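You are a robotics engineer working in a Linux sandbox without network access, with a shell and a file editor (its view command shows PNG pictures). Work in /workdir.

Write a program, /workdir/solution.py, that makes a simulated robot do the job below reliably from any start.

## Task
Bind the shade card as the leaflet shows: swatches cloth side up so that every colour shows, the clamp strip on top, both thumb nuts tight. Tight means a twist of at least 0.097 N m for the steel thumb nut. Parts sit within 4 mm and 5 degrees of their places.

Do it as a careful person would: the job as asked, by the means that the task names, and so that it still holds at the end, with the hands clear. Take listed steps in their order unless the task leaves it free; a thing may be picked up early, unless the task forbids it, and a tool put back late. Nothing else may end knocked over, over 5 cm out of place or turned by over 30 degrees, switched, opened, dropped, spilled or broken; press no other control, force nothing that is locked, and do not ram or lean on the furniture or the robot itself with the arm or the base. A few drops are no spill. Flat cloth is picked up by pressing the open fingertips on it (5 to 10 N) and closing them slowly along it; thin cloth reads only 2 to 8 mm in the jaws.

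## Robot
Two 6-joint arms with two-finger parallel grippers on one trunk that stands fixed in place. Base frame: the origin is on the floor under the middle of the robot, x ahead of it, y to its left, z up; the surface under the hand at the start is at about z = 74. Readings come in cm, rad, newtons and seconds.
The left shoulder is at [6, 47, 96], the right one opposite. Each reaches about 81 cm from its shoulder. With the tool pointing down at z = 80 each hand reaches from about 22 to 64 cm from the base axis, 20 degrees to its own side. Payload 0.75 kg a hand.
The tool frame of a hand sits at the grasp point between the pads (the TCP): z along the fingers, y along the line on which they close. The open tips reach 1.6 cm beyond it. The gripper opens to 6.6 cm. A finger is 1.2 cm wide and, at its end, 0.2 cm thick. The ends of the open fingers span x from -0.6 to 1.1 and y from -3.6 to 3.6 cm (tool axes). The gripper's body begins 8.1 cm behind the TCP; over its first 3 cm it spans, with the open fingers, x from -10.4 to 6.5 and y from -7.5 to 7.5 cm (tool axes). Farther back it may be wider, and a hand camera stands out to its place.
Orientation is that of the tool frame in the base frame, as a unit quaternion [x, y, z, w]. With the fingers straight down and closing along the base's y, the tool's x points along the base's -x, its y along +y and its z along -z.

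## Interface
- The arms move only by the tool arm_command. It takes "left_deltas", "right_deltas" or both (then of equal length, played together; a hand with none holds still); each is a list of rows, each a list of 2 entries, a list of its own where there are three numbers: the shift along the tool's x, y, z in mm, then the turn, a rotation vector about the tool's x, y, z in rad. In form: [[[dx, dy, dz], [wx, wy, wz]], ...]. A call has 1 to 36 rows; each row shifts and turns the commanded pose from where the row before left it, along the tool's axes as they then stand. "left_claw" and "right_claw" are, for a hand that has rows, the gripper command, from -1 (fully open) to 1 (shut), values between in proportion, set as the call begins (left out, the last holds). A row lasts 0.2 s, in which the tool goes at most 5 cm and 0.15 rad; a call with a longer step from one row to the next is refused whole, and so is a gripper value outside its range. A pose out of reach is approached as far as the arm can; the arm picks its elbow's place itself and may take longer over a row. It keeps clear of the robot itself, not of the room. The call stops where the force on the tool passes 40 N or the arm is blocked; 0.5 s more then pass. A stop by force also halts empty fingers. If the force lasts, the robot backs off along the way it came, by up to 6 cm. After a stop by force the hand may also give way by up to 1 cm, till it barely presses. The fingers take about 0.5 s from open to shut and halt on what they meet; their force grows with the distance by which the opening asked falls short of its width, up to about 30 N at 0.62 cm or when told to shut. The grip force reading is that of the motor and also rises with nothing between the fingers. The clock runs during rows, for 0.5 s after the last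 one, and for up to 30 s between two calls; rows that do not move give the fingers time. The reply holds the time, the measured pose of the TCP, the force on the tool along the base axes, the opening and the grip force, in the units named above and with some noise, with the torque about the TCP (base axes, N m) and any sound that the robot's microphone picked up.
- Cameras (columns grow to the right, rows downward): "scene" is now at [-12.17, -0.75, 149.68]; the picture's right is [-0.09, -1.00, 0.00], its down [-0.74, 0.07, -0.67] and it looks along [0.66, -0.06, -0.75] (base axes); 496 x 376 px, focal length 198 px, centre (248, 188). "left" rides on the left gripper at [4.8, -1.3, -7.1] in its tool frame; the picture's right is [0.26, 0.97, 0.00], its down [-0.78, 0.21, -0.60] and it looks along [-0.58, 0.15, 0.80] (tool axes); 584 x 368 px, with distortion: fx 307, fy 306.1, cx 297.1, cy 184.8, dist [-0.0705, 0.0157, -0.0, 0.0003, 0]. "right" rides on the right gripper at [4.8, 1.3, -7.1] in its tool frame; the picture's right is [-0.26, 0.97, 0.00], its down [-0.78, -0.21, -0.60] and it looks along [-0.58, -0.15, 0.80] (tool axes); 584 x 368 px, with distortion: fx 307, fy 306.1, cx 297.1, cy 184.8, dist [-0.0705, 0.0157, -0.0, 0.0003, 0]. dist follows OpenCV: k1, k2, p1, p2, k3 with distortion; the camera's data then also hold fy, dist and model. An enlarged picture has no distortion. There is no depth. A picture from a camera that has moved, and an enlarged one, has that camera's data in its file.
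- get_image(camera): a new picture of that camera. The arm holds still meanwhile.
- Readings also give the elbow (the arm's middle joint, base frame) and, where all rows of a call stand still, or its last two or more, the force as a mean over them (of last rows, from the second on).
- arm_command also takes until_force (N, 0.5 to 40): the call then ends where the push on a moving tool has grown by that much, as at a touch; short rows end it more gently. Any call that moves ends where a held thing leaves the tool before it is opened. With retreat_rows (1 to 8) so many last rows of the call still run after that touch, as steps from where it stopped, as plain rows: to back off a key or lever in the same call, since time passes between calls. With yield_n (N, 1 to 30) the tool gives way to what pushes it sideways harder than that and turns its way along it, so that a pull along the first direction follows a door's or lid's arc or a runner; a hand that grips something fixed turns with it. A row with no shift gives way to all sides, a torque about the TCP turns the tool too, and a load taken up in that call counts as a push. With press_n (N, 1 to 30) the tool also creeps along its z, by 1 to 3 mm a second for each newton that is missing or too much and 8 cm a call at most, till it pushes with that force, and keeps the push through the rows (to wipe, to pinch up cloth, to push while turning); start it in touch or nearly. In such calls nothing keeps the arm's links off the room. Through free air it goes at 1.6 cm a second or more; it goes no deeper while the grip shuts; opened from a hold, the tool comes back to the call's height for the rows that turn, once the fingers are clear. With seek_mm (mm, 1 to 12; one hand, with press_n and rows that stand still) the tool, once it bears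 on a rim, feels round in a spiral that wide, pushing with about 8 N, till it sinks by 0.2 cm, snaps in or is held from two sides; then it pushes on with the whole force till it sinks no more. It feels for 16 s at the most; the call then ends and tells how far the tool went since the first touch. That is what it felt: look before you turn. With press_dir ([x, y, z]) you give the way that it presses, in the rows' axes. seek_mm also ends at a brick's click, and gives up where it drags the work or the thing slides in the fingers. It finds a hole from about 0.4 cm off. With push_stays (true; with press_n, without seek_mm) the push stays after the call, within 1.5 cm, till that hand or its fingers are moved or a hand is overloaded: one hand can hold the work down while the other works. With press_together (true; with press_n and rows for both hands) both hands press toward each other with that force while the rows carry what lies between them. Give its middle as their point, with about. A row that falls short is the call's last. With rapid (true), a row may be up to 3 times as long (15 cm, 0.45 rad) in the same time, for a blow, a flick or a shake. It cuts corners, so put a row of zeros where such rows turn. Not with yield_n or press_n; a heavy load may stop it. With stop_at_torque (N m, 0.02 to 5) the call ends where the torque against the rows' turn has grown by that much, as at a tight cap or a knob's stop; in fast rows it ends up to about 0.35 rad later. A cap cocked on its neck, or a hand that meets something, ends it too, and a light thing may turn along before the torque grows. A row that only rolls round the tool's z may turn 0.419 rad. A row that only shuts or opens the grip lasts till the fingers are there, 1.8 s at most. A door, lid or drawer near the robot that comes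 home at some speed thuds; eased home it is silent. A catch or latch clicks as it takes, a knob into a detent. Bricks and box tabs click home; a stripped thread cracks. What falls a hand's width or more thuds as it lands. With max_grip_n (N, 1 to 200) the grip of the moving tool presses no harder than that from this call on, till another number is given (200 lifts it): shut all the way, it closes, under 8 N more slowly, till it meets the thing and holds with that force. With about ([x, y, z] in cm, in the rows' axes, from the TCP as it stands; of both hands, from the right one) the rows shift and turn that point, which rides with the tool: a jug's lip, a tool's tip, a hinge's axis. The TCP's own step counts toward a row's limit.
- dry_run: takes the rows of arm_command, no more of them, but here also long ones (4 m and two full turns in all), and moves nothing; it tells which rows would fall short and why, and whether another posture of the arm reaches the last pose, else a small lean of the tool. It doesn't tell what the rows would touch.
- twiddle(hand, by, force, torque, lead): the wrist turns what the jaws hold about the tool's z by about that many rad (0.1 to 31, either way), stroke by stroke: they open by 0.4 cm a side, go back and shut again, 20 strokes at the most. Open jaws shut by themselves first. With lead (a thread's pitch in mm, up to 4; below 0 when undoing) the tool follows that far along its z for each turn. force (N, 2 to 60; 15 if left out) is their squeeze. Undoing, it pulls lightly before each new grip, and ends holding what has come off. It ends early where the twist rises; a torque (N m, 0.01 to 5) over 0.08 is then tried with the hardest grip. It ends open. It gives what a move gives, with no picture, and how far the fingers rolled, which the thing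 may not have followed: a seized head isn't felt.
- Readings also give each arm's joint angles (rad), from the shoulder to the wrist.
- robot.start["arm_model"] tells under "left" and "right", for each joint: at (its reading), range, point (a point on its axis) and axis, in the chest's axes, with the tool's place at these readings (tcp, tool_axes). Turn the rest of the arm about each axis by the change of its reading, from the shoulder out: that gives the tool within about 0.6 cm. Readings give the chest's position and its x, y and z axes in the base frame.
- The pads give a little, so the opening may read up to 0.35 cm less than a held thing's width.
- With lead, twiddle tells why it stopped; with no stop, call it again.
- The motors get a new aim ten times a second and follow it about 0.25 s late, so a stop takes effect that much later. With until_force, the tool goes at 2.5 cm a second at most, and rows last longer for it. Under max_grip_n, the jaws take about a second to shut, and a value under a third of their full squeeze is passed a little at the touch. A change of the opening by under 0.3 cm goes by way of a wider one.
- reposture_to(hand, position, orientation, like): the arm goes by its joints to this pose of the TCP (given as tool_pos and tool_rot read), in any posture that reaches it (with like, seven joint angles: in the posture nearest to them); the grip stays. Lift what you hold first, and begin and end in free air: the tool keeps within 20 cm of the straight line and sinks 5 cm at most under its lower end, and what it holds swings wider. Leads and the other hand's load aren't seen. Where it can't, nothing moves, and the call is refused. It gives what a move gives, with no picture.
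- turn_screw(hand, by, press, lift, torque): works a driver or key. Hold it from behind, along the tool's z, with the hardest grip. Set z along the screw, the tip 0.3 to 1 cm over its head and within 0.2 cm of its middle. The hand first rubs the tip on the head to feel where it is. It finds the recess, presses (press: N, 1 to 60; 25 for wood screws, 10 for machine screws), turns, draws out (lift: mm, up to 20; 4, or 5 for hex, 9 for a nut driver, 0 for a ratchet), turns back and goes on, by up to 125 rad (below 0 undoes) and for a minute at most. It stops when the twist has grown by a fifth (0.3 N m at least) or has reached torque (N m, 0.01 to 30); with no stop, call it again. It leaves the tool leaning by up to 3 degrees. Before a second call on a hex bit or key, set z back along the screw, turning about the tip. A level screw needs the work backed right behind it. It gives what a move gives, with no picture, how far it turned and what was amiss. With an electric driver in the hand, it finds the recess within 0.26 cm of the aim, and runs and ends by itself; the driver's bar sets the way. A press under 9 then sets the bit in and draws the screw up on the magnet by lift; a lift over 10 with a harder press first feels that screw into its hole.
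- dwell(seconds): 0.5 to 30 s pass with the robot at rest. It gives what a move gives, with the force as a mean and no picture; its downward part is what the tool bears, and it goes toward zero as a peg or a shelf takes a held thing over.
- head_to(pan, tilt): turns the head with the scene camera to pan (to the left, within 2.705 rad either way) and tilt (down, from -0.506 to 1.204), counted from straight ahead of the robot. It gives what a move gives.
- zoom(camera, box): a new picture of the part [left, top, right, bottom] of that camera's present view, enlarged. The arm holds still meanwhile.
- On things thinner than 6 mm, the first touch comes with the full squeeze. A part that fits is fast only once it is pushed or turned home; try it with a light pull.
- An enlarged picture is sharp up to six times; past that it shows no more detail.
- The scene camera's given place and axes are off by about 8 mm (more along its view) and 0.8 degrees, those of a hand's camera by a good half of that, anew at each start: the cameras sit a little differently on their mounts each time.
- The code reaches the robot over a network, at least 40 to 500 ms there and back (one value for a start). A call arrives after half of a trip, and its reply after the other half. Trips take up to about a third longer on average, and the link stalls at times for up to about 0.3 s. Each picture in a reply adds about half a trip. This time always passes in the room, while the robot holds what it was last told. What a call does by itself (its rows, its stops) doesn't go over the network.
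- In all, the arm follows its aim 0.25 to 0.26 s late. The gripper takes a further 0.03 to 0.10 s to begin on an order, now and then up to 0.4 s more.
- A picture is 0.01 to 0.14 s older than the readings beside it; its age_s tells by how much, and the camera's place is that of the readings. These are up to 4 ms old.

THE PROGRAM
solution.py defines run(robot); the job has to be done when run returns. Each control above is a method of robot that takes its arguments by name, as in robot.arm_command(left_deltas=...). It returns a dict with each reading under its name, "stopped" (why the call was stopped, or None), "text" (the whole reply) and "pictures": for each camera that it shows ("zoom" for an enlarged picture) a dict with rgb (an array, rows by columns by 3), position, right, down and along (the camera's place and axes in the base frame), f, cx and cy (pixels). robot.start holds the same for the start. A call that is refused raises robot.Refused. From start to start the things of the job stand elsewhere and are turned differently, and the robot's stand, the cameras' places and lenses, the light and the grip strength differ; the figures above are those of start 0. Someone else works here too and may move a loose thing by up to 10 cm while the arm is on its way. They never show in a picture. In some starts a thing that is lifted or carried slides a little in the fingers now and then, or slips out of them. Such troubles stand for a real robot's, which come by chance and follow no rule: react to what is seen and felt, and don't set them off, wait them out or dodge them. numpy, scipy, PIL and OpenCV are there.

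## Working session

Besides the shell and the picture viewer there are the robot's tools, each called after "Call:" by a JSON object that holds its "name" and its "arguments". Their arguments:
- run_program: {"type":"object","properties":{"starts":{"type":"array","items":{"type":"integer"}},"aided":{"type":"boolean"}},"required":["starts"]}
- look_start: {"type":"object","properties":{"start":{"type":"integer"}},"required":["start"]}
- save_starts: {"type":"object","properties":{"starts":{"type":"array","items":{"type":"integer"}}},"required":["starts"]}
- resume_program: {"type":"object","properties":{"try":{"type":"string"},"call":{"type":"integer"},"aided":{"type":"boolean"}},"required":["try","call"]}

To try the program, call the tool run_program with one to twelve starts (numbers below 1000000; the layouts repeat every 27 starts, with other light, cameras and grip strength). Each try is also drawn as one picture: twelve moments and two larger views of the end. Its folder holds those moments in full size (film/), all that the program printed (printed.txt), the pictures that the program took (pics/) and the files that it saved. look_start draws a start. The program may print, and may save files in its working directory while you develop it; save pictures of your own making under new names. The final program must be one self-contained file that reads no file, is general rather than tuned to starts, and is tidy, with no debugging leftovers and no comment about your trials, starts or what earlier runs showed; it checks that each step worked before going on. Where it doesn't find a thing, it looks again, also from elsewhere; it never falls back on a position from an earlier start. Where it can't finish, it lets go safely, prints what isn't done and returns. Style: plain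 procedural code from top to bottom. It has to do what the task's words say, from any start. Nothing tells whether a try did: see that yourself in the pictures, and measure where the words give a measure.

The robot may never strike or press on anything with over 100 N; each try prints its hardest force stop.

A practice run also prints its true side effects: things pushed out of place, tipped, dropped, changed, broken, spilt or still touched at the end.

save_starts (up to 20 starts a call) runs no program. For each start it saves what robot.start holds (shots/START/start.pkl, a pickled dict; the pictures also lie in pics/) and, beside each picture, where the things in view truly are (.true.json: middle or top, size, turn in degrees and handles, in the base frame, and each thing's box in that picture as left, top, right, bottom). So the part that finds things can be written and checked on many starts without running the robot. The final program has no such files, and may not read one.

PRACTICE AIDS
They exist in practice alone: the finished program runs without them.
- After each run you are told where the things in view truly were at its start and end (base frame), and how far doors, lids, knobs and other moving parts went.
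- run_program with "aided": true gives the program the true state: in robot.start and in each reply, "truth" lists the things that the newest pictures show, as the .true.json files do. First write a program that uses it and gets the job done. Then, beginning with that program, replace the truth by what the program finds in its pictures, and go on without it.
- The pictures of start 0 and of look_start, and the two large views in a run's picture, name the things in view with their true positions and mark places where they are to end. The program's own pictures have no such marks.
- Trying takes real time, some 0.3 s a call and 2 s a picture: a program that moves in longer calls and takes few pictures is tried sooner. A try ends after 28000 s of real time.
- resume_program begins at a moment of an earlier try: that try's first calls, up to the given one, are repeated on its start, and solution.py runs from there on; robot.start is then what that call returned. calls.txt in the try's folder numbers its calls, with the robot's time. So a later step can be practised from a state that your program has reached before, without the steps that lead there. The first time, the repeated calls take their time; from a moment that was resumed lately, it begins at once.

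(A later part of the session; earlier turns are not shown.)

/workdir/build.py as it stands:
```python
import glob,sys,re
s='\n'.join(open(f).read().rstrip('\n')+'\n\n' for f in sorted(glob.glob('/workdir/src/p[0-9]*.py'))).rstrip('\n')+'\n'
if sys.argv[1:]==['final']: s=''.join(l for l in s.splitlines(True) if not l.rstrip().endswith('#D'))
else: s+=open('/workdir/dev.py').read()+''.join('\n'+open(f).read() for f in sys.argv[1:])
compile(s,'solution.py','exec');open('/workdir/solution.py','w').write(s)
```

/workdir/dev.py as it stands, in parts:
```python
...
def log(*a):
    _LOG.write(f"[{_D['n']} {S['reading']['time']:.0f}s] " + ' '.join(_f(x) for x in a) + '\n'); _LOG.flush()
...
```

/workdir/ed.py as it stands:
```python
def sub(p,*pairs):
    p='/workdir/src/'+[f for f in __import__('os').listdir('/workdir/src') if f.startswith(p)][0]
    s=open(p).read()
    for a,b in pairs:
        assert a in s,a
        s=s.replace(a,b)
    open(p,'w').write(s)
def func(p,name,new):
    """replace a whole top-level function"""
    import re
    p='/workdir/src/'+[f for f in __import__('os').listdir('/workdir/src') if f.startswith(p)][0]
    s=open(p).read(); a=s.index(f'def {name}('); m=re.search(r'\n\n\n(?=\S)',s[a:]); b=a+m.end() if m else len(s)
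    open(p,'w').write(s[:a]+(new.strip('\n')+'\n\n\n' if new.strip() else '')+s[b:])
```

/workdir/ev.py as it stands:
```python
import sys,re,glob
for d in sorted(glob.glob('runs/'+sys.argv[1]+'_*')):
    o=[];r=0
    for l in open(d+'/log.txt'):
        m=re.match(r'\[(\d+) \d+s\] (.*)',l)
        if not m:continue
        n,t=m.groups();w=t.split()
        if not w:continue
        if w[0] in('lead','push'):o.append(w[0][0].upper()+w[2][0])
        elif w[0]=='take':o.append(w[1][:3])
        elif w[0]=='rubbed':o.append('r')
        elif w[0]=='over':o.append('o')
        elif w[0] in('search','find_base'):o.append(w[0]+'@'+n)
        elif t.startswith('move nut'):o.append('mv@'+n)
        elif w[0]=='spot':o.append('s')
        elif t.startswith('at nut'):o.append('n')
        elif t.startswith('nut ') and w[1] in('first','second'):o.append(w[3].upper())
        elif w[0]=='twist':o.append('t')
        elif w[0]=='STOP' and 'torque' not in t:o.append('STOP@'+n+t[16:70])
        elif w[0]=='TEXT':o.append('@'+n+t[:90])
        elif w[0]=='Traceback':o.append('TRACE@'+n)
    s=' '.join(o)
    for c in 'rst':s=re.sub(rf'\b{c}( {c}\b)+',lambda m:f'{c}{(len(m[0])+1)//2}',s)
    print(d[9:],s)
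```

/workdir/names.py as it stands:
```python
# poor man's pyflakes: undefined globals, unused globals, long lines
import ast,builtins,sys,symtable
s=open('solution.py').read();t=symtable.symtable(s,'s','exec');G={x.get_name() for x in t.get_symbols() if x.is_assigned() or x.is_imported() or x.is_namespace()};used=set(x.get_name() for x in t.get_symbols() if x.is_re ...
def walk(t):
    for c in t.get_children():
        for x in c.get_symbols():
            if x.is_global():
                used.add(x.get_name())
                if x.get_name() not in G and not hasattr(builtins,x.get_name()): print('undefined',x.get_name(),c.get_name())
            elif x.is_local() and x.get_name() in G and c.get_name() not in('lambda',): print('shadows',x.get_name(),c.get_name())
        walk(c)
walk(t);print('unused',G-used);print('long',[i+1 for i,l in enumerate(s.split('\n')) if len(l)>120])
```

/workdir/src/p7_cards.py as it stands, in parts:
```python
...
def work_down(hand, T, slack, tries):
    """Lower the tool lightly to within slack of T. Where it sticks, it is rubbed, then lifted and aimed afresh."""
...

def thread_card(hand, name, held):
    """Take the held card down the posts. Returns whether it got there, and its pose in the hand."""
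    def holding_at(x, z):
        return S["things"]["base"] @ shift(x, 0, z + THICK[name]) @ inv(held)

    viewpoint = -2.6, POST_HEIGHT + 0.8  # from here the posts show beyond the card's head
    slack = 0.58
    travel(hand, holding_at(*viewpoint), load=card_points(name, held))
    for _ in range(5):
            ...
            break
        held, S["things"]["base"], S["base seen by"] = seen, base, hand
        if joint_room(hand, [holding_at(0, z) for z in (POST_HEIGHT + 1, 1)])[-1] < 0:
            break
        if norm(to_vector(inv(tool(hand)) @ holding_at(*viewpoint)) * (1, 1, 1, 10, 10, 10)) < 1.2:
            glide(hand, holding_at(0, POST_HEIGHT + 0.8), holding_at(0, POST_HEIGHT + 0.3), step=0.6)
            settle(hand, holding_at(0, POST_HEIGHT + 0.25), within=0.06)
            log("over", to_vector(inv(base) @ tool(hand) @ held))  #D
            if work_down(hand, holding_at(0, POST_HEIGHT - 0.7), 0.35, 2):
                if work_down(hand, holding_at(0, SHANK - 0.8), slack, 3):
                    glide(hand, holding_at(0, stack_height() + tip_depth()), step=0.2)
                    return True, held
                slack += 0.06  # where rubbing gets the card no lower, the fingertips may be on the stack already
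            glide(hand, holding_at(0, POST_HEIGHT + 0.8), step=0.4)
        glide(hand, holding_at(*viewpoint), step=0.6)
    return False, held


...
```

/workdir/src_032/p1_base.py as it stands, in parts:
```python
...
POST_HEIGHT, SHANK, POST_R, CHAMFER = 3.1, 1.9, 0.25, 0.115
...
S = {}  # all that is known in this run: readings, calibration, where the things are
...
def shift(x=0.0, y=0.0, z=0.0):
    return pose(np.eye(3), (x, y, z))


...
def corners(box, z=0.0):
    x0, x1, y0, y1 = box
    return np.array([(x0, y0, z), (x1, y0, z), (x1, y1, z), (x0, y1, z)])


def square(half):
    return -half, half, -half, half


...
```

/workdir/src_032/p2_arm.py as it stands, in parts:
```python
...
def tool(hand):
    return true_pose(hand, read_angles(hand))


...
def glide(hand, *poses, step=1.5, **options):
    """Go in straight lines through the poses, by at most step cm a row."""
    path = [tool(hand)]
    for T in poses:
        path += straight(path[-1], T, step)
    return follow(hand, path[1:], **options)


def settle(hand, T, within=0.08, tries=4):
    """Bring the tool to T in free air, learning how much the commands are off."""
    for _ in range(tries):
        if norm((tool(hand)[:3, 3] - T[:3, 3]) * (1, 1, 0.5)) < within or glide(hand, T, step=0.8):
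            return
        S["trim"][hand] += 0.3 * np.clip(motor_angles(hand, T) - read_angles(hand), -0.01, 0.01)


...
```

```bash
cd /workdir; cp solution.py final_032.py; md5sum final_032.py; python build.py
```

```text
aa88712f7d6bafe11b0aca5830dddd78  final_032.py
```

Call:
{"name": "run_program", "arguments": {"starts": [219,223,217,221,229,231,232,233,246,249], "aided": true}}

```text
start 219: the program ran to its end; ended at 1741 s after 688 calls; force stops 0; side effects: none; picture: runs/034_start219/film.png
truly, at the start (base frame, cm): shade card base middle [57.4, 2.4, 77.3], turned -56.0 degrees; blue swatch middle [54.7, -22.6, 76.6], turned -90.0 degrees; red swatch middle [54.6, 16.9, 76.6], turned -90.0 degrees; green swatch middle [52.6, 36.9, 76.6], turned -90.0 degrees; yellow swatch middle [51.7, -12.1, 76.6], turned -90.0 degrees; grey swatch middle [50.6, 26.9, 76.6], turned -90.0 degrees; clamp strip middle [58.7, -33.5, 76.6], turned -90.0 degrees; steel thumb nut middle [35.3, -15.4, 74.7], turned 91.0 degrees; steel thumb nut middle [52.1, -37.5, 75.9], turned -144.0 degrees; swatch board middle [54.7, 2.4, 75.2], turned -90.0 degrees; pink face towel middle [44.4, -52.6, 76.3], its own corners [[52.6, -52.9, 75.7], [50.3, -60.5, 74.7], [46.8, -62.8, 75.8], [36.8, -45.2, 81.9]], 38% lying open
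truly, at the end (base frame, cm): shade card base middle [31.1, 5.1, 76.1], turned 17.0 degrees; blue swatch middle [31.0, 5.4, 75.4], turned 17.0 degrees; red swatch middle [30.6, 6.8, 75.7], turned 17.0 degrees; green swatch middle [30.2, 8.1, 76.0], turned 17.0 degrees; yellow swatch middle [29.8, 9.4, 76.3], turned 16.0 degrees; grey swatch middle [29.4, 10.7, 76.6], turned 17.0 degrees; clamp strip middle [28.7, 13.2, 77.0], turned 17.0 degrees; steel thumb nut middle [26.8, 12.6, 78.0], turned -73.0 degrees; pink face towel middle [44.4, -52.6, 76.3], its own corners [[52.6, -52.9, 75.7], [50.3, -60.5, 74.7], [46.8, -62.8, 75.8], [36.8, -45.2, 81.9]], 38% lying open; towel basket middle [54.5, -53.6, 77.0], turned -90.0 degrees; green face towel middle [63.2, -53.9, 76.9], its own corners [[57.7, -46.2, 75.7], [62.2, -53.4, 74.7], [71.9, -62.7, 79.5], [63.5, -44.5, 76.9]], 29% lying open
The shade card is bound and both nuts are tight.

start 223: the program ran to its end; ended at 1155 s after 430 calls; force stops 0; side effects: none; picture: runs/034_start223/film.png
truly, at the start (base frame, cm): shade card base middle [43.8, 2.2, 77.3], turned 73.0 degrees; blue swatch middle [53.3, -21.7, 76.6], turned -88.0 degrees; red swatch middle [52.1, 17.8, 76.6], turned -88.0 degrees; green swatch middle [49.5, 37.8, 76.6], turned -88.0 degrees; yellow swatch middle [50.0, -11.2, 76.6], turned -88.0 degrees; grey swatch middle [47.8, 27.7, 76.6], turned -88.0 degrees; clamp strip middle [57.6, -32.5, 76.6], turned -88.0 degrees; steel thumb nut middle [49.8, -41.6, 74.7], turned -1.0 degrees; steel thumb nut middle [54.6, -27.5, 75.9], turned 19.0 degrees; swatch board middle [52.5, 3.3, 75.2], turned -88.0 degrees; pink face towel middle [44.4, -52.6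, 76.3], its own corners [[52.6, -52.9, 75.7], [50.3, -60.5, 74.7], [46.8, -62.8, 75.8], [36.8, -45.2, 81.9]], 38% lying open; towel basket middle [54.5, -53.6, 77.0], turned -90.0 degrees; green face towel middle [63.2, -53.9, 76.9], its own corners [[57.7, -46.2, 75.7], [62.2, -53.4, 74.7], [71.9, -62.7, 79.5], [63.5, -44.5, 76.9]], 29% lying open
truly, at the end (base frame, cm): shade card base middle [31.5, 2.7, 76.1], turned 2.0 degrees; blue swatch middle [31.6, 3.1, 75.4], turned 3.0 degrees; red swatch middle [31.4, 4.4, 75.7], turned 2.0 degrees; green swatch middle [31.3, 5.8, 76.0], turned 2.0 degrees; yellow swatch middle [31.3, 7.2, 76.3], turned 2.0 degrees; grey swatch middle [31.2, 8.6, 76.6], turned 2.0 degrees; clamp strip middle [31.1, 11.1, 77.0], turned 2.0 degrees; steel thumb nut middle [33.2, 11.2, 78.0], turned 137.0 degrees; steel thumb nut middle [29.2, 11.1, 78.0], turned 76.0 degrees; pink face towel middle [44.4, -52.6, 76.3], its own corners [[52.6, -52.9, 75.7], [50.3, -60.5, 74.7], [46.8, -62.8, 75.8], [36.8, -45.2, 81.9]], 38% lying open; towel basket middle [54.5, -53.6, 77.0], turned -90.0 degrees; green face towel middle [63.2, -53.9, 76.9], its own corners [[57.7, -46.2, 75.7], [62.2, -53.4, 74.7], [71.9, -62.7, 79.5], [63.5, -44.5, 76.9]], 29% lying open
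The shade card is bound and both nuts are tight.

start 217: the program ran to its end; ended at 976 s after 404 calls; force stops 0; side effects: none; picture: runs/034_start217/film.png
truly, at the start (base frame, cm): shade card base middle [55.0, 3.0, 77.3], turned -90.0 degrees; blue swatch middle [55.0, -22.0, 76.6], turned -90.0 degrees; red swatch middle [55.0, 17.5, 76.6], turned -90.0 degrees; green swatch middle [53.0, 37.5, 76.6], turned -90.0 degrees; yellow swatch middle [52.0, -11.5, 76.6], turned -90.0 degrees; grey swatch middle [51.0, 27.5, 76.6], turned -90.0 degrees; clamp strip middle [59.0, -33.0, 76.6], turned -90.0 degrees; steel thumb nut middle [52.2, -5.9, 75.9], turned 19.0 degrees; swatch board middle [55.0, 3.0, 75.2], turned -90.0 degrees; pink face towel middle [44.4, -52.6, 76.3], its own corners [[52.6, -52.9, 75.7], [50.3, -60.6, 74.7], [46.8, -62.8, 75.8], [36.8, -45.2, 81.9]], 38% lying open
truly, at the end (base frame, cm): shade card base middle [30.0, -2.7, 76.1], turned 169.0 degrees; blue swatch middle [29.8, -3.0, 75.4], turned 170.0 degrees; red swatch middle [29.7, -4.4, 75.7], turned 170.0 degrees; green swatch middle [29.3, -5.8, 76.0], turned 170.0 degrees; yellow swatch middle [29.2, -7.1, 76.3], turned 169.0 degrees; grey swatch middle [29.0, -8.5, 76.6], turned 169.0 degrees; clamp strip middle [28.5, -11.0, 77.0], turned 169.0 degrees; steel thumb nut middle [30.4, -11.4, 78.0], turned -31.0 degrees; steel thumb nut middle [26.5, -10.6, 78.0], turned -157.0 degrees; pink face towel middle [44.4, -52.6, 76.3], its own corners [[52.6, -52.9, 75.7], [50.3, -60.6, 74.7], [46.8, -62.8, 75.8], [36.8, -45.2, 81.9]], 38% lying open; towel basket middle [54.5, -53.6, 77.0], turned -90.0 degrees; green face towel middle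 [63.2, -54.0, 76.9], its own corners [[57.7, -46.2, 75.7], [62.2, -53.4, 74.7], [71.9, -62.7, 79.5], [63.5, -44.5, 76.9]], 29% lying open
The shade card is bound and both nuts are tight.

start 221: the program ran to its end; ended at 1070 s after 441 calls; force stops 0; side effects: none; picture: runs/034_start221/film.png
truly, at the start (base frame, cm): shade card base middle [50.5, 0.8, 77.3], turned -106.0 degrees; blue swatch middle [53.4, -22.5, 76.6], turned -90.0 degrees; red swatch middle [53.5, 17.0, 76.6], turned -90.0 degrees; green swatch middle [51.5, 37.1, 76.6], turned -90.0 degrees; yellow swatch middle [50.4, -11.9, 76.6], turned -90.0 degrees; grey swatch middle [49.5, 27.1, 76.6], turned -90.0 degrees; clamp strip middle [57.4, -33.5, 76.6], turned -90.0 degrees; steel thumb nut middle [42.0, -10.6, 75.9], turned -108.0 degrees; steel thumb nut middle [65.5, -10.9, 75.9], turned -96.0 degrees; swatch board middle [53.5, 2.5, 75.2], turned -90.0 degrees; pink face towel middle [44.4, -52.6, 76.3], its own corners [[52.6, -52.9, 75.7], [50.3, -60.5, 74.7], [46.8, -62.8, 75.8], [36.8, -45.2, 81.9]], 38% lying open
truly, at the end (base frame, cm): shade card base middle [31.0, -0.2, 76.1], turned 171.0 degrees; blue swatch middle [31.0, -0.4, 75.4], turned 171.0 degrees; red swatch middle [30.8, -1.9, 75.7], turned 171.0 degrees; green swatch middle [30.6, -3.3, 76.0], turned 171.0 degrees; yellow swatch middle [30.4, -4.7, 76.3], turned 171.0 degrees; grey swatch middle [30.1, -6.0, 76.6], turned 170.0 degrees; clamp strip middle [29.7, -8.4, 77.0], turned 170.0 degrees; steel thumb nut middle [31.7, -8.8, 78.0], turned -92.0 degrees; steel thumb nut middle [27.8, -8.2, 78.0], turned -91.0 degrees; pink face towel middle [44.4, -52.6, 76.3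], its own corners [[52.6, -52.9, 75.7], [50.3, -60.5, 74.7], [46.8, -62.8, 75.8], [36.8, -45.2, 81.9]], 38% lying open; towel basket middle [54.5, -53.6, 77.0], turned -90.0 degrees; green face towel middle [63.2, -53.9, 76.9], its own corners [[57.7, -46.2, 75.7], [62.2, -53.4, 74.7], [71.9, -62.7, 79.5], [63.5, -44.5, 76.9]], 29% lying open
The shade card is bound and both nuts are tight.

start 229: the program ran to its end; ended at 1032 s after 466 calls; force stops 0; side effects: none; picture: runs/034_start229/film.png
truly, at the start (base frame, cm): shade card base middle [33.6, -4.4, 76.9], turned 12.0 degrees; blue swatch middle [53.3, -19.1, 76.6], turned -91.0 degrees; red swatch middle [54.1, 20.4, 76.6], turned -91.0 degrees; green swatch middle [52.5, 40.4, 76.6], turned -91.0 degrees; yellow swatch middle [50.5, -8.5, 76.6], turned -91.0 degrees; grey swatch middle [50.3, 30.5, 76.6], turned -91.0 degrees; clamp strip middle [57.1, -30.2, 76.6], turned -91.0 degrees; steel thumb nut middle [59.0, -10.7, 75.9], turned -96.0 degrees; steel thumb nut middle [61.1, -36.8, 75.9], turned 48.0 degrees; pink face towel middle [44.4, -52.6, 76.3], its own corners [[52.6, -52.9, 75.7], [50.3, -60.5, 74.7], [46.9, -62.7, 75.8], [36.8, -45.1, 81.9]], 38% lying open; towel basket middle [54.5, -53.6, 77.0], turned -90.0 degrees; green face towel middle [63.2, -53.9, 76.9], its own corners [[57.7, -46.1, 75.7], [62.2, -53.4, 74.7], [71.9, -62.7, 79.5], [63.5, -44.5, 76.9]], 29% lying open; swatch board middle [53.8, 5.9, 75.2], turned -91.0 degrees
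truly, at the end (base frame, cm): shade card base middle [30.1, -1.3, 76.1], turned 12.0 degrees; blue swatch middle [30.0, -1.1, 75.4], turned 11.0 degrees; red swatch middle [30.0, 0.4, 75.7], turned 13.0 degrees; green swatch middle [29.4, 1.8, 76.0], turned 11.0 degrees; yellow swatch middle [29.2, 3.2, 76.3], turned 11.0 degrees; grey swatch middle [28.9, 4.5, 76.6], turned 11.0 degrees; clamp strip middle [28.4, 6.9, 77.0], turned 11.0 degrees; steel thumb nut middle [26.5, 6.5, 78.0], turned -38.0 degrees; steel thumb nut middle [30.4, 7.3, 78.0], turned 114.0 degrees; pink face towel middle [44.4, -52.6, 76.3], its own corners [[52.6, -52.9, 75.7], [50.3, -60.5, 74.7], [46.9, -62.7, 75.8], [36.8, -45.1, 81.9]], 38% lying open; towel basket middle [54.5, -53.6, 77.0], turned -90.0 degrees; green face towel middle [63.2, -53.9, 76.9], its own corners [[57.7, -46.1, 75.7], [62.2, -53.4, 74.7], [71.9, -62.7, 79.5], [63.5, -44.5, 76.9]], 29% lying open
The shade card is bound and both nuts are tight.

start 231: the program ran to its end; ended at 1078 s after 435 calls; force stops 0; side effects: none; picture: runs/034_start231/film.png
truly, at the start (base frame, cm): shade card base middle [55.0, 3.0, 77.3], turned -90.0 degrees; blue swatch middle [55.0, -22.0, 76.6], turned -90.0 degrees; red swatch middle [55.0, 17.5, 76.6], turned -90.0 degrees; green swatch middle [53.0, 37.5, 76.6], turned -90.0 degrees; yellow swatch middle [52.0, -11.5, 76.6], turned -90.0 degrees; grey swatch middle [51.0, 27.5, 76.6], turned -90.0 degrees; clamp strip middle [59.0, -33.0, 76.6], turned -90.0 degrees; steel thumb nut middle [41.1, -26.0, 75.9], turned -168.0 degrees; steel thumb nut middle [58.6, -5.2, 75.9], turned 131.0 degrees; swatch board middle [55.0, 3.0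, 75.2], turned -90.0 degrees
truly, at the end (base frame, cm): shade card base middle [29.9, -1.6, 76.1], turned 180.0 degrees; blue swatch middle [29.8, -1.9, 75.4], turned -180.0 degrees; red swatch middle [29.9, -3.3, 75.7], turned -180.0 degrees; green swatch middle [29.8, -4.7, 76.0], turned -180.0 degrees; yellow swatch middle [29.9, -6.1, 76.3], turned -180.0 degrees; grey swatch middle [29.9, -7.5, 76.6], turned 180.0 degrees; clamp strip middle [29.8, -10.0, 77.0], turned 179.0 degrees; steel thumb nut middle [31.8, -10.0, 78.0], turned -118.0 degrees; steel thumb nut middle [27.8, -10.0, 78.0], turned 153.0 degrees; pink face towel middle [44.4, -52.6, 76.3], its own corners [[52.6, -52.9, 75.7], [50.3, -60.6, 74.7], [46.8, -62.8, 75.8], [36.8, -45.2, 81.9]], 38% lying open; towel basket middle [54.5, -53.6, 77.0], turned -90.0 degrees; green face towel middle [63.2, -54.0, 76.9], its own corners [[57.7, -46.2, 75.7], [62.2, -53.4, 74.7], [71.9, -62.7, 79.5], [63.5, -44.5, 76.9]], 29% lying open
The shade card is bound and both nuts are tight.

start 232: the program ran to its end; ended at 1001 s after 401 calls; force stops 0; side effects: none; picture: runs/034_start232/film.png
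truly, at the start (base frame, cm): shade card base middle [51.6, 8.1, 77.3], turned -93.0 degrees; blue swatch middle [54.0, -19.9, 76.6], turned -89.0 degrees; red swatch middle [53.1, 19.6, 76.6], turned -89.0 degrees; green swatch middle [50.7, 39.5, 76.6], turned -89.0 degrees; yellow swatch middle [50.8, -9.5, 76.6], turned -89.0 degrees; grey swatch middle [48.9, 29.5, 76.6], turned -89.0 degrees; clamp strip middle [58.3, -30.8, 76.6], turned -89.0 degrees; steel thumb nut middle [50.0, -3.2, 75.9], turned -79.0 degrees; steel thumb nut middle [42.1, -38.3, 75.9], turned -127.0 degrees; swatch board middle [53.5, 5.1, 75.2], turned -89.0 degrees; pink face towel middle [44.4, -52.6, 76.3], its own corners [[52.6, -52.9, 75.7], [50.3, -60.5, 74.7], [46.8, -62.8, 75.8], [36.8, -45.2, 81.9]], 38% lying open
truly, at the end (base frame, cm): shade card base middle [29.5, -4.1, 76.1], turned 171.0 degrees; blue swatch middle [29.5, -4.4, 75.4], turned 171.0 degrees; red swatch middle [29.3, -5.8, 75.7], turned 171.0 degrees; green swatch middle [29.1, -7.2, 76.0], turned 171.0 degrees; yellow swatch middle [28.9, -8.6, 76.3], turned 171.0 degrees; grey swatch middle [28.7, -10.0, 76.6], turned 171.0 degrees; clamp strip middle [28.3, -12.4, 77.0], turned 171.0 degrees; steel thumb nut middle [30.2, -12.7, 78.0], turned -50.0 degrees; steel thumb nut middle [26.3, -12.1, 78.0], turned -73.0 degrees; pink face towel middle [44.4, -52.6, 76.3], its own corners [[52.6, -52.9, 75.7], [50.3, -60.5, 74.7], [46.8, -62.8, 75.8], [36.8, -45.2, 81.9]], 38% lying open; towel basket middle [54.5, -53.6, 77.0], turned -90.0 degrees; green face towel middle [63.2, -53.9, 76.9], its own corners [[57.7, -46.2, 75.7], [62.2, -53.4, 74.7], [71.9, -62.7, 79.5], [63.5, -44.5, 76.9]],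 29% lying open
The shade card is bound and both nuts are tight.

start 233: the program ran to its end; ended at 1000 s after 442 calls; force stops 0; side effects: none; picture: runs/034_start233/film.png
truly, at the start (base frame, cm): shade card base middle [44.7, 2.5, 77.3], turned 96.0 degrees; blue swatch middle [51.5, -21.2, 76.6], turned -91.0 degrees; red swatch middle [52.1, 18.3, 76.6], turned -91.0 degrees; green swatch middle [50.3, 38.3, 76.6], turned -91.0 degrees; yellow swatch middle [48.7, -10.7, 76.6], turned -91.0 degrees; grey swatch middle [48.2, 28.4, 76.6], turned -91.0 degrees; clamp strip middle [55.4, -32.2, 76.6], turned -91.0 degrees; steel thumb nut middle [49.1, -38.1, 75.9], turned -29.0 degrees; steel thumb nut middle [57.8, -10.1, 75.9], turned 20.0 degrees; swatch board middle [51.9, 3.8, 75.2], turned -91.0 degrees; pink face towel middle [44.4, -52.6, 76.3], its own corners [[52.6, -52.9, 75.7], [50.3, -60.5, 74.7], [46.8, -62.8, 75.8], [36.8, -45.2, 81.9]], 38% lying open
truly, at the end (base frame, cm): shade card base middle [31.0, 1.0, 76.1], turned 179.0 degrees; blue swatch middle [31.0, 0.7, 75.4], turned 179.0 degrees; red swatch middle [30.9, -0.7, 75.7], turned 179.0 degrees; green swatch middle [30.9, -2.1, 76.0], turned 179.0 degrees; yellow swatch middle [31.0, -3.5, 76.3], turned 178.0 degrees; grey swatch middle [30.9, -4.9, 76.6], turned 178.0 degrees; clamp strip middle [30.9, -7.3, 77.0], turned 178.0 degrees; steel thumb nut middle [28.8, -7.4, 78.0], turned 22.0 degrees; steel thumb nut middle [32.8, -7.4, 78.0], turned 44.0 degrees; pink face towel middle [44.4, -52.6, 76.3], its own corners [[52.6, -52.9, 75.7], [50.3, -60.5, 74.7], [46.8, -62.8, 75.8], [36.8, -45.2, 81.9]], 38% lying open; towel basket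 middle [54.5, -53.6, 77.0], turned -90.0 degrees; green face towel middle [63.2, -53.9, 76.9], its own corners [[57.7, -46.2, 75.7], [62.2, -53.4, 74.7], [71.9, -62.7, 79.5], [63.5, -44.5, 76.9]], 29% lying open
The shade card is bound and both nuts are tight.

start 246: the program ran to its end; ended at 1267 s after 468 calls; force stops 0; side effects: none; picture: runs/034_start246/film.png
truly, at the start (base frame, cm): shade card base middle [57.4, 2.4, 77.3], turned -56.0 degrees; blue swatch middle [54.7, -22.6, 76.6], turned -90.0 degrees; red swatch middle [54.6, 16.9, 76.6], turned -90.0 degrees; green swatch middle [52.6, 36.9, 76.6], turned -90.0 degrees; yellow swatch middle [51.7, -12.1, 76.6], turned -90.0 degrees; grey swatch middle [50.6, 26.9, 76.6], turned -90.0 degrees; clamp strip middle [58.7, -33.5, 76.6], turned -90.0 degrees; steel thumb nut middle [35.3, -15.4, 74.7], turned 91.0 degrees; steel thumb nut middle [52.1, -37.5, 75.9], turned -144.0 degrees; swatch board middle [54.7, 2.4, 75.2], turned -90.0 degrees; pink face towel middle [44.4, -52.6, 76.3], its own corners [[52.6, -52.9, 75.7], [50.3, -60.5, 74.7], [46.8, -62.8, 75.8], [36.8, -45.2, 81.9]], 38% lying open
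truly, at the end (base frame, cm): shade card base middle [31.2, 3.7, 76.1], turned 10.0 degrees; blue swatch middle [31.1, 4.0, 75.4], turned 9.0 degrees; red swatch middle [30.8, 5.4, 75.7], turned 9.0 degrees; green swatch middle [30.6, 6.8, 76.0], turned 9.0 degrees; yellow swatch middle [30.3, 8.2, 76.3], turned 9.0 degrees; grey swatch middle [30.2, 9.5, 76.6], turned 9.0 degrees; clamp strip middle [29.7, 12.0, 77.0], turned 9.0 degrees; steel thumb nut middle [27.8, 11.7, 78.0], turned 88.0 degrees; steel thumb nut middle [31.7, 12.3, 78.0], turned -113.0 degrees; pink face towel middle [44.4, -52.6, 76.3], its own corners [[52.6, -52.9, 75.7], [50.3, -60.5, 74.7], [46.8, -62.8, 75.8], [36.8, -45.2, 81.9]], 38% lying open; towel basket middle [54.5, -53.6, 77.0], turned -90.0 degrees; green face towel middle [63.2, -53.9, 76.9], its own corners [[57.7, -46.2, 75.7], [62.2, -53.4, 74.7], [71.9, -62.7, 79.5], [63.5, -44.5, 76.9]], 29% lying open
The shade card is bound and both nuts are tight.

start 249: the program ran to its end; ended at 1213 s after 486 calls; force stops 0; side effects: none; picture: runs/034_start249/film.png
truly, at the start (base frame, cm): shade card base middle [32.4, 12.5, 77.0], turned 10.0 degrees; blue swatch middle [52.0, -17.6, 76.6], turned -87.0 degrees; red swatch middle [50.2, 21.9, 76.6], turned -87.0 degrees; green swatch middle [47.4, 41.8, 76.6], turned -87.0 degrees; yellow swatch middle [48.5, -7.2, 76.6], turned -87.0 degrees; grey swatch middle [45.8, 31.7, 76.6], turned -87.0 degrees; clamp strip middle [56.5, -28.4, 76.6], turned -87.0 degrees; steel thumb nut middle [59.1, -37.2, 74.7], turned 6.0 degrees; steel thumb nut middle [65.6, -13.5, 75.9], turned 125.0 degrees; swatch board middle [50.9, 7.4, 75.2],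 turned -87.0 degrees; pink face towel middle [44.4, -52.6, 76.3], its own corners [[52.6, -52.9, 75.7], [50.3, -60.5, 74.7], [46.8, -62.8, 75.8], [36.8, -45.2, 81.9]], 38% lying open
truly, at the end (base frame, cm): shade card base middle [30.2, 3.5, 76.1], turned 4.0 degrees; blue swatch middle [30.2, 3.8, 75.4], turned 4.0 degrees; red swatch middle [30.1, 5.2, 75.7], turned 4.0 degrees; green swatch middle [30.0, 6.6, 76.0], turned 4.0 degrees; yellow swatch middle [29.9, 7.9, 76.3], turned 4.0 degrees; grey swatch middle [29.8, 9.4, 76.6], turned 4.0 degrees; clamp strip middle [29.6, 11.9, 77.0], turned 3.0 degrees; steel thumb nut middle [27.6, 11.7, 78.0], turned -178.0 degrees; steel thumb nut middle [31.6, 12.0, 78.0], turned 180.0 degrees; pink face towel middle [44.4, -52.6, 76.3], its own corners [[52.6, -52.9, 75.7], [50.3, -60.5, 74.7], [46.8, -62.8, 75.8], [36.8, -45.2, 81.9]], 38% lying open; towel basket middle [54.5, -53.6, 77.0], turned -90.0 degrees; green face towel middle [63.2, -53.9, 76.9], its own corners [[57.7, -46.2, 75.7], [62.2, -53.4, 74.7], [71.9, -62.7, 79.5], [63.5, -44.5, 76.9]], 29% lying open
The shade card is bound and both nuts are tight.
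```

```bash
cd /workdir; cp final_032.py solution.py; python ev.py 034 | cut -c1-420; awk '/take red/{f=1} /take green/{f=0} f' runs/034_start219/log.txt | cut -c1-110 | head -48; grep -E "^\[(30|33) " runs/034_start219/log.txt | cut -c1-220 | tail -6
```

```text
start217 find_base@33 mv@37 n Ll Ll Ll blu o red o r gre o r yel o r gre o str o n o SEATED t3 n o SEATED t2 SEATED t4
start219 find_base@33 Ll Ll Ll Pl blu o r2 red o gre o r3 o r3 o r4 o r5 o r yel o gre o r3 o r4 o r4 o r4 o r4 gre o r2 str o mv@454 n n o SEATED t8 mv@568 n n o r SEATED t3 SEATED t9
start221 find_base@33 Lr Lr blu o red o r gre o r2 yel o gre o r2 str o n o SEATED t8 mv@311 n n o SEATED t11 SEATED t10
start223 find_base@33 Ll Pl blu o r red o r2 gre o yel o gre o str o mv@206 s mv@214 n n o SEATED t5 mv@313 n mv@329 n n o SEATED t2 SEATED t5
start229 find_base@33 Pr Lr blu o r2 red o r gre STOP@118 stopped in row 9 (left hand): the held thing left the search@125 gre o yel o gre o str o r mv@224 n n o SEATED t10 mv@343 n n o SEATED t6 SEATED t10
start231 find_base@33 mv@40 n Ll Ll Ll Ll blu o red o r2 gre o r2 yel o gre o r3 str o n o SEATED t7 n o SEATED t3 SEATED t2
start232 find_base@33 Ll mv@49 n Ll blu o red o gre o r yel o r gre o str o n o SEATED t8 n o SEATED t2 SEATED t9
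start233 find_base@33 Lr Pr blu o red STOP@88 stopped in row 16 (left hand): the held thing left th search@95 red red STOP@105 stopped in row 7 (left hand): the held thing left the search@112 red o gre o r yel o gre o str o r mv@237 n n o SEATED t9 n o SEATED t3 SEATED t10
start246 find_base@33 mv@40 n Ll Ll Ll Ll blu o r red o gre o r yel o r gre o r2 str o s n o SEATED t3 mv@347 n n o SEATED t8 SEATED t3
start249 find_base@33 Ll Pl Ll blu o red o gre o yel o r gre o str o r mv@210 n mv@225 n n o SEATED t15 s9 mv@372 n n o r SEATED t3 SEATED t2
[99 282s] take red 0.00 left [60.46 17.07 77.41] h0.0 t152.0
[103 299s] see_card red 1.00 1 [ 0.12  0.13 -0.03 -0.23  0.44  0.01]
[105 301s] see_card red 1.00 1 [ 0.03  0.   -0.06 -0.05 -0.05  0.09]
[110 309s] at grasp [-0.13 -0.05 -0.02  0.14 -0.27  0.14]
[114 317s] in hand 1.00 [-0.22 -0.01 -0.    0.09 -0.23  0.13]
[114 317s] tips [0.79 0.9 ] [-0.06 -0.21  0.22  0.    0.   -0.02]
[118 324s] over [ 0.02  0.02  3.62 -0.11  0.06 -0.04]
[119 327s] down 0 [-0.    0.1   0.11 -0.02  0.12 -0.02] 0.35
[120 330s] down 0 [ 0.1   0.12 -0.14  0.18 -0.18 -0.03] 0.58
[124 335s] tips [0.61 0.63] [-0.01  0.02  0.04  0.    0.   -0.09]
[125 335s] see_card red 0.99 1 [ 0.07  0.02  0.08 -0.14  0.1  -0.22]
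[125 335s] laid [ 0.08 -0.    0.08 -0.14  0.1  -0.13]
[30 74s] yellow [ 55.72 -12.    76.7 ] h-0.3 t0.0 err [ 0.12  0.1   0.    0.    0.   -0.25]
[30 74s] grey [53.27 27.13 76.7 ] h-0.1 t0.0 err [ 0.17  0.23  0.    0.    0.   -0.08]
[30 74s] strip [ 58.76 -33.51  76.9 ] h-0.1 t0.0 err [ 0.06 -0.01  0.    0.    0.   -0.12]
[30 74s] [-0.26  0.09 -0.17  0.22  0.24 -1.4  -0.21 -0.09  0.  ] [-1.06  0.01 -0.24  2.89  0.29  0.42 -0.17  0.02  0.  ] [-0.77  0.07  0.59]
[33 74s] find_base 0.90 145.61 64.30
[33 74s] base [64.8   7.17 76.4 ] h33.5 t0.0 err [ 0.3  -0.18 -0.    0.    0.   -0.5 ]
```

```bash
cd /workdir; awk '/take green/{f=1} /take strip/{f=0} f' runs/034_start219/log.txt | cut -c1-100 | grep -v -E "see_card|at grasp" | head -84
```

```text
[125 335s] take green 0.05 left [57.04 37.07 77.41] h-0.2 t152.0
[138 360s] in hand 1.00 [-0.21 -0.    0.03 -0.13  0.33 -0.44]
[138 360s] tips [0.78 0.92] [ 0.03  0.   -0.03  0.    0.   -0.44]
[143 369s] over [ 0.18  0.07  3.65 -0.02 -0.33  0.11]
[144 371s] down 0 [-0.05  0.05  0.06 -0.    0.09  0.02] 0.35
[145 374s] down 0 [-0.09  0.03  0.78 -0.3   0.22  0.27] 0.58
[146 382s] rubbed 0 [-0.11  0.04  0.79 -0.18  0.44  0.3 ] 0.58
[149 388s] down 1 [-0.12  0.04  0.78 -0.25  0.39  0.19] 0.58
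[150 395s] rubbed 1 [-0.12  0.02  0.77 -0.32  0.48  0.17] 0.58
[153 400s] down 2 [ 0.05  0.01  0.77 -0.07  0.18  0.  ] 0.58
[154 408s] rubbed 2 [-0.13 -0.02  0.78 -0.32  0.48  0.17] 0.58
[160 416s] in hand 1.00 [ 0.   -0.    0.01 -0.28 -0.15  0.07]
[160 416s] tips [0.79 0.91] [-0.04 -0.06  0.    0.    0.    0.  ]
[163 421s] over [ 0.01  0.02  3.65 -0.08  0.08  0.04]
[164 424s] down 0 [-0.07  0.07  0.28  0.01  0.14  0.06] 0.35
[165 427s] down 0 [-0.02  0.04  0.79 -0.05  0.13  0.31] 0.64
[166 435s] rubbed 0 [-0.09  0.03  0.76 -0.22  0.42  0.17] 0.64
[169 440s] down 1 [-0.1   0.05  0.78 -0.15  0.51  0.26] 0.64
[170 448s] rubbed 1 [-0.09  0.04  0.78 -0.11  0.06  0.13] 0.64
[173 453s] down 2 [ 0.02  0.03  0.77 -0.11  0.06  0.13] 0.64
[174 461s] rubbed 2 [-0.12  0.01  0.77 -0.18  0.18  0.18] 0.64
[179 467s] in hand 1.00 [-0.02 -0.    0.   -0.17  0.04 -0.05]
[179 467s] tips [0.82 0.9 ] [-0.02 -0.06  0.    0.    0.    0.  ]
[184 475s] over [-0.03  0.04  3.69  0.26  0.03 -0.05]
[185 478s] down 0 [-0.11  0.04  0.61  0.01  0.33  0.12] 0.35
[186 486s] rubbed 0 [ 0.07  0.05  0.01  0.16 -0.03 -0.07] 0.35
[187 488s] down 0 [-0.08  0.04  0.78  0.02  0.21  0.32] 0.70
[188 496s] rubbed 0 [-0.1   0.03  0.77 -0.2   0.77  0.24] 0.70
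[190 500s] down 1 [-0.05  0.02  0.77 -0.14  0.1   0.18] 0.70
[191 508s] rubbed 1 [-0.14  0.01  0.77 -0.15  0.36  0.08] 0.70
[194 513s] down 2 [0.02 0.01 0.77 0.05 0.23 0.23] 0.70
[195 521s] rubbed 2 [-0.13  0.    0.76 -0.07  0.25  0.03] 0.70
[200 526s] in hand 1.00 [ 0.02  0.    0.04 -0.3  -0.12 -0.04]
[200 526s] tips [0.82 0.9 ] [-0.02 -0.09  0.02  0.    0.   -0.31]
[204 534s] over [ 0.    0.03  3.63 -0.14  0.05 -0.33]
[205 536s] down 0 [-0.16 -0.06  0.67 -0.16  0.27  0.25] 0.35
[206 544s] rubbed 0 [-0.17 -0.19  0.66 -0.25  0.45  0.07] 0.35
[209 549s] down 1 [-0.05 -0.02  0.69 -0.27  0.47  0.13] 0.35
[210 557s] rubbed 1 [ 0.08  0.07  0.1  -0.01 -0.09  0.06] 0.35
[211 560s] down 0 [-0.06  0.07  0.79 -0.1   0.18  0.27] 0.76
[212 568s] rubbed 0 [-0.08  0.06  0.77 -0.19  0.36  0.09] 0.76
[215 573s] down 1 [-0.08  0.03  0.76 -0.08  0.34  0.28] 0.76
[216 581s] rubbed 1 [-0.09  0.03  0.76 -0.08  0.44  0.02] 0.76
[219 586s] down 2 [ 0.01  0.03  0.76  0.07  0.23 -0.01] 0.76
[220 594s] rubbed 2 [-0.12  0.02  0.76 -0.08  0.44  0.02] 0.76
[226 601s] in hand 1.00 [ 0.    0.01  0.02 -0.28 -0.37 -0.03]
[226 601s] tips [0.84 0.92] [ 0.07 -0.05 -0.02  0.    0.   -0.22]
[231 609s] over [ 0.02 -0.02  3.62  0.09  0.18 -0.11]
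[232 612s] down 0 [-0.12 -0.08  0.7  -0.21  0.2   0.41] 0.35
[233 620s] rubbed 0 [-0.17 -0.12  0.69 -0.32  0.56  0.45] 0.35
[236 625s] down 1 [ 0.09  0.08  0.16 -0.03 -0.04 -0.14] 0.35
[237 628s] down 0 [-0.08  0.05  0.79 -0.02  0.17  0.29] 0.82
[241 634s] tips [0.84 0.67] [-0.03  0.03  0.05  0.    0.   -0.09]
[242 634s] laid [ 0.06 -0.02  0.06 -0.65  0.07  0.61]
[242 634s] take yellow 0.00 right [ 54.7  -11.99  77.41] h-0.3 t152.0
[256 671s] in hand 0.89 [-0.02 -0.   -0.05 -0.59 -0.4  -0.22]
[256 671s] tips [0.94 0.56] [ 0.06  0.16 -0.21  0.    0.    0.22]
[261 679s] over [ 0.14 -0.16  3.91 -0.09 -0.19 -0.05]
[262 682s] down 0 [-0.01 -0.05  0.05 -0.06 -0.11  0.06] 0.35
[263 685s] down 0 [ 0.05 -0.1   0.21 -0.09 -0.11  0.11] 0.58
[267 690s] tips [0.69 0.66] [-0.03 -0.01  0.02  0.    0.    0.22]
[268 690s] laid [ 0.05 -0.01  0.15  0.38 -0.23 -0.12]
[268 690s] take grey 0.00 left [52.26 27.14 77.71] h-0.1 t152.0
[283 723s] in hand 0.84 [-0.27 -0.03 -0.02  1.15  2.66  1.05]
[283 723s] tips [0.79 0.89] [-0.02 -0.21  0.19  0.    0.    0.09]
[288 732s] over [-0.02 -0.01  3.84 -0.26  0.35 -0.1 ]
[289 734s] down 0 [-0.02  0.08 -0.09  0.02 -0.06 -0.15] 0.35
[290 737s] down 0 [-0.08  0.1   0.81 -0.12  0.15 -0.12] 0.58
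[291 745s] rubbed 0 [-0.1   0.09  0.78  0.1   0.47 -0.1 ] 0.58
[294 750s] down 1 [-0.02  0.06  0.79  0.24  0.18 -0.45] 0.58
[295 758s] rubbed 1 [-0.08  0.05  0.78  0.06  0.27 -0.08] 0.58
[298 763s] down 2 [ 0.    0.04  0.76  0.26  0.09 -0.28] 0.58
[299 771s] rubbed 2 [-0.11  0.01  0.77  0.22  0.24 -0.03] 0.58
[305 778s] in hand 0.97 [ 0.    0.01  0.05  0.32 -2.1  -0.21]
[305 778s] tips [0.81 0.85] [-0.01 -0.02  0.01  0.    0.   -0.53]
[310 786s] over [-0.01 -0.04  3.69 -0.13 -0.1  -0.18]
[311 789s] down 0 [-0.12 -0.04  0.71 -0.    0.3  -0.08] 0.35
[312 797s] rubbed 0 [ 0.03  0.06  0.09  0.03 -0.04  0.2 ] 0.35
[313 800s] down 0 [-0.06  0.05  0.78  0.17 -0.29 -0.19] 0.64
[314 808s] rubbed 0 [-0.11  0.03  0.77  0.2   0.25  0.4 ] 0.64
[317 813s] down 1 [ 0.02  0.04  0.75  0.19  0.03 -0.03] 0.64
[318 820s] rubbed 1 [-0.12 -0.01  0.78  0.06  0.11  0.2 ] 0.64
[321 826s] down 2 [-0.    0.01  0.79  0.02  0.31 -0.17] 0.64
[322 834s] rubbed 2 [-0.15  0.    0.78  0.02  0.8   0.15] 0.64
```

```bash
cd /workdir; python - <<'E'
from ed import *
sub('p7',("""def thread_card(hand, name, held):""",'''def middle_of_play(hand, T):
    """The level shift from T to the middle of the play that the posts leave the held card, felt to four sides."""
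    ends = []
    for aside in corners(square(0.25))[[0, 2, 1, 3]]:
        glide(hand, shift(*aside) @ T, step=0.15)
        ends.append((tool(hand) - T)[:2, 3])
    log("play", *(np.array(ends) @ S["things"]["base"][:2, :2]))  #D
    middle = shift(*np.mean(ends, axis=0))
    settle(hand, middle @ T, within=0.06, tries=2)
    return middle


def thread_card(hand, name, held):'''),
("""            if work_down(hand, holding_at(0, POST_HEIGHT - 0.7), 0.35, 2):
                if work_down(hand, holding_at(0, SHANK - 0.8), slack, 3):
""","""            on_threads, on_shanks = holding_at(0, POST_HEIGHT - 0.7), holding_at(0, SHANK - 0.8)
            if work_down(hand, on_threads, 0.35, 2):
                if (work_down(hand, on_shanks, slack, 1)
                        or work_down(hand, middle_of_play(hand, on_threads) @ on_shanks, slack, 2)):
"""),
("slack += 0.06  # where rubbing gets the card no lower, the fingertips may be on the stack already",
 "slack += 0.12  # a card that rubbing gets no lower may be down already, or drop when it is let go"))
E
python build.py final; python names.py; python build.py
```

```text
unused {'run'}
long []
```

Call:
{"name": "run_program", "arguments": {"starts": [219,137,231,234], "aided": true}}

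```text
start 219: the program ran to its end; ended at 1219 s after 480 calls; force stops 0; side effects: none; picture: runs/035_start219/film.png
truly, at the start (base frame, cm): shade card base middle [57.4, 2.4, 77.3], turned -56.0 degrees; blue swatch middle [54.7, -22.6, 76.6], turned -90.0 degrees; red swatch middle [54.6, 16.9, 76.6], turned -90.0 degrees; green swatch middle [52.6, 36.9, 76.6], turned -90.0 degrees; yellow swatch middle [51.7, -12.1, 76.6], turned -90.0 degrees; grey swatch middle [50.6, 26.9, 76.6], turned -90.0 degrees; clamp strip middle [58.7, -33.5, 76.6], turned -90.0 degrees; steel thumb nut middle [35.3, -15.4, 74.7], turned 91.0 degrees; steel thumb nut middle [52.1, -37.5, 75.9], turned -144.0 degrees; swatch board middle [54.7, 2.4, 75.2], turned -90.0 degrees; pink face towel middle [44.4, -52.6, 76.3], its own corners [[52.6, -52.9, 75.7], [50.3, -60.5, 74.7], [46.8, -62.8, 75.8], [36.8, -45.2, 81.9]], 38% lying open
truly, at the end (base frame, cm): shade card base middle [31.0, 6.3, 76.1], turned 17.0 degrees; blue swatch middle [30.9, 6.6, 75.4], turned 17.0 degrees; red swatch middle [30.5, 7.9, 75.7], turned 18.0 degrees; green swatch middle [30.1, 9.2, 76.0], turned 18.0 degrees; yellow swatch middle [29.6, 10.6, 76.3], turned 17.0 degrees; grey swatch middle [29.2, 12.0, 76.6], turned 17.0 degrees; clamp strip middle [28.5, 14.4, 77.0], turned 16.0 degrees; steel thumb nut middle [26.6, 13.7, 78.0], turned 20.0 degrees; pink face towel middle [44.4, -52.6, 76.3], its own corners [[52.6, -52.9, 75.7], [50.3, -60.5, 74.7], [46.8, -62.8, 75.8], [36.8, -45.2, 81.9]], 38% lying open; towel basket middle [54.5, -53.6, 77.0], turned -90.0 degrees; green face towel middle [63.2, -53.9, 76.9], its own corners [[57.7, -46.2,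 75.7], [62.2, -53.4, 74.7], [71.9, -62.7, 79.5], [63.5, -44.5, 76.9]], 29% lying open
The shade card is bound and both nuts are tight.

start 137: the program ran to its end; ended at 1156 s after 459 calls; force stops 0; side effects: none; picture: runs/035_start137/film.png
truly, at the start (base frame, cm): shade card base middle [57.4, 0.8, 77.3], turned -83.0 degrees; blue swatch middle [55.0, -22.0, 76.6], turned -90.0 degrees; red swatch middle [55.0, 17.5, 76.6], turned -90.0 degrees; green swatch middle [53.0, 37.5, 76.6], turned -90.0 degrees; yellow swatch middle [52.0, -11.5, 76.6], turned -90.0 degrees; grey swatch middle [51.0, 27.5, 76.6], turned -90.0 degrees; clamp strip middle [59.0, -33.0, 76.6], turned -90.0 degrees; steel thumb nut middle [37.5, -35.7, 74.7], turned 88.0 degrees; steel thumb nut middle [67.8, -17.4, 75.9], turned -56.0 degrees; swatch board middle [55.0, 3.0, 75.2], turned -90.0 degrees; pink face towel middle [44.4, -52.6, 76.3], its own corners [[52.6, -52.9, 75.7], [50.3, -60.6, 74.7], [46.8, -62.8, 75.8], [36.8, -45.2, 81.9]], 38% lying open
truly, at the end (base frame, cm): shade card base middle [32.8, 3.6, 76.1], turned 5.0 degrees; blue swatch middle [32.8, 3.8, 75.4], turned 5.0 degrees; red swatch middle [32.7, 5.2, 75.7], turned 5.0 degrees; green swatch middle [32.5, 6.6, 76.0], turned 5.0 degrees; yellow swatch middle [32.4, 8.0, 76.3], turned 5.0 degrees; grey swatch middle [32.3, 9.4, 76.6], turned 5.0 degrees; clamp strip middle [32.0, 11.9, 77.0], turned 5.0 degrees; steel thumb nut middle [30.0, 11.7, 78.0], turned -22.0 degrees; steel thumb nut middle [34.0, 12.1, 78.0], turned -85.0 degrees; pink face towel middle [44.4, -52.6, 76.3], its own corners [[52.6, -52.9, 75.7], [50.3, -60.6, 74.7], [46.8, -62.8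, 75.8], [36.8, -45.2, 81.9]], 38% lying open; towel basket middle [54.5, -53.6, 77.0], turned -90.0 degrees; green face towel middle [63.2, -54.0, 76.9], its own corners [[57.7, -46.2, 75.7], [62.2, -53.4, 74.7], [71.9, -62.7, 79.5], [63.5, -44.5, 76.9]], 29% lying open
The shade card is bound and both nuts are tight.

start 231: the program ran to its end; ended at 1059 s after 432 calls; force stops 0; side effects: none; picture: runs/035_start231/film.png
truly, at the start (base frame, cm): shade card base middle [55.0, 3.0, 77.3], turned -90.0 degrees; blue swatch middle [55.0, -22.0, 76.6], turned -90.0 degrees; red swatch middle [55.0, 17.5, 76.6], turned -90.0 degrees; green swatch middle [53.0, 37.5, 76.6], turned -90.0 degrees; yellow swatch middle [52.0, -11.5, 76.6], turned -90.0 degrees; grey swatch middle [51.0, 27.5, 76.6], turned -90.0 degrees; clamp strip middle [59.0, -33.0, 76.6], turned -90.0 degrees; steel thumb nut middle [41.1, -26.0, 75.9], turned -168.0 degrees; steel thumb nut middle [58.6, -5.2, 75.9], turned 131.0 degrees; swatch board middle [55.0, 3.0, 75.2], turned -90.0 degrees
truly, at the end (base frame, cm): shade card base middle [31.4, -1.3, 76.1], turned 169.0 degrees; blue swatch middle [31.3, -1.6, 75.4], turned 169.0 degrees; red swatch middle [31.1, -3.0, 75.7], turned 169.0 degrees; green swatch middle [30.9, -4.4, 76.0], turned 169.0 degrees; yellow swatch middle [30.6, -5.8, 76.3], turned 169.0 degrees; grey swatch middle [30.2, -7.1, 76.6], turned 169.0 degrees; clamp strip middle [29.8, -9.6, 77.0], turned 169.0 degrees; steel thumb nut middle [31.8, -9.9, 78.0], turned 137.0 degrees; pink face towel middle [44.4, -52.6, 76.3], its own corners [[52.6, -52.9, 75.7], [50.3, -60.6, 74.7], [46.8, -62.8, 75.8], [36.8, -45.2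, 81.9]], 38% lying open; towel basket middle [54.5, -53.6, 77.0], turned -90.0 degrees; green face towel middle [63.2, -54.0, 76.9], its own corners [[57.7, -46.2, 75.7], [62.2, -53.4, 74.7], [71.9, -62.7, 79.5], [63.5, -44.5, 76.9]], 29% lying open
The shade card is bound and both nuts are tight.

start 234: the program ran to its end; ended at 1266 s after 474 calls; force stops 0; side effects: none; picture: runs/035_start234/film.png
truly, at the start (base frame, cm): shade card base middle [57.1, -3.0, 77.3], turned 100.0 degrees; blue swatch middle [53.8, -26.8, 76.6], turned -90.0 degrees; red swatch middle [53.9, 12.7, 76.6], turned -90.0 degrees; green swatch middle [51.9, 32.7, 76.6], turned -90.0 degrees; yellow swatch middle [50.8, -16.3, 76.6], turned -90.0 degrees; grey swatch middle [49.9, 22.7, 76.6], turned -90.0 degrees; clamp strip middle [57.8, -37.8, 76.6], turned -90.0 degrees; steel thumb nut middle [64.8, -39.8, 75.9], turned 65.0 degrees; steel thumb nut middle [38.5, -20.3, 75.9], turned -153.0 degrees; swatch board middle [53.8, -1.8, 75.2], turned -90.0 degrees; pink face towel middle [44.4, -57.6, 76.3], its own corners [[52.6, -57.9, 75.7], [50.3, -65.5, 74.7], [46.8, -67.8, 75.8], [36.8, -50.2, 81.9]], 38% lying open; towel basket middle [54.5, -58.6, 77.0], turned -90.0 degrees
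truly, at the end (base frame, cm): shade card base middle [30.0, 1.3, 76.1], turned 166.0 degrees; blue swatch middle [30.0, 1.0, 75.4], turned 166.0 degrees; red swatch middle [29.6, -0.3, 75.7], turned 166.0 degrees; green swatch middle [29.3, -1.7, 76.0], turned 166.0 degrees; yellow swatch middle [29.0, -3.0, 76.3], turned 166.0 degrees; grey swatch middle [28.6, -4.4, 76.6], turned 166.0 degrees; clamp strip middle [28.0, -6.8, 77.0], turned 166.0 degrees; steel thumb nut middle [29.9, -7.3, 78.0], turned 129.0 degrees; steel thumb nut middle [26.1, -6.3, 78.0], turned 26.0 degrees; pink face towel middle [44.4, -57.6, 76.3], its own corners [[52.6, -57.9, 75.7], [50.3, -65.5, 74.7], [46.8, -67.8, 75.8], [36.8, -50.2, 81.9]], 38% lying open; towel basket middle [54.5, -58.6, 77.0], turned -90.0 degrees; green face towel middle [63.2, -58.9, 76.9], its own corners [[57.7, -51.2, 75.7], [62.2, -58.4, 74.7], [71.9, -67.7, 79.5], [63.5, -49.5, 76.9]], 29% lying open
The shade card is bound and both nuts are tight.
```

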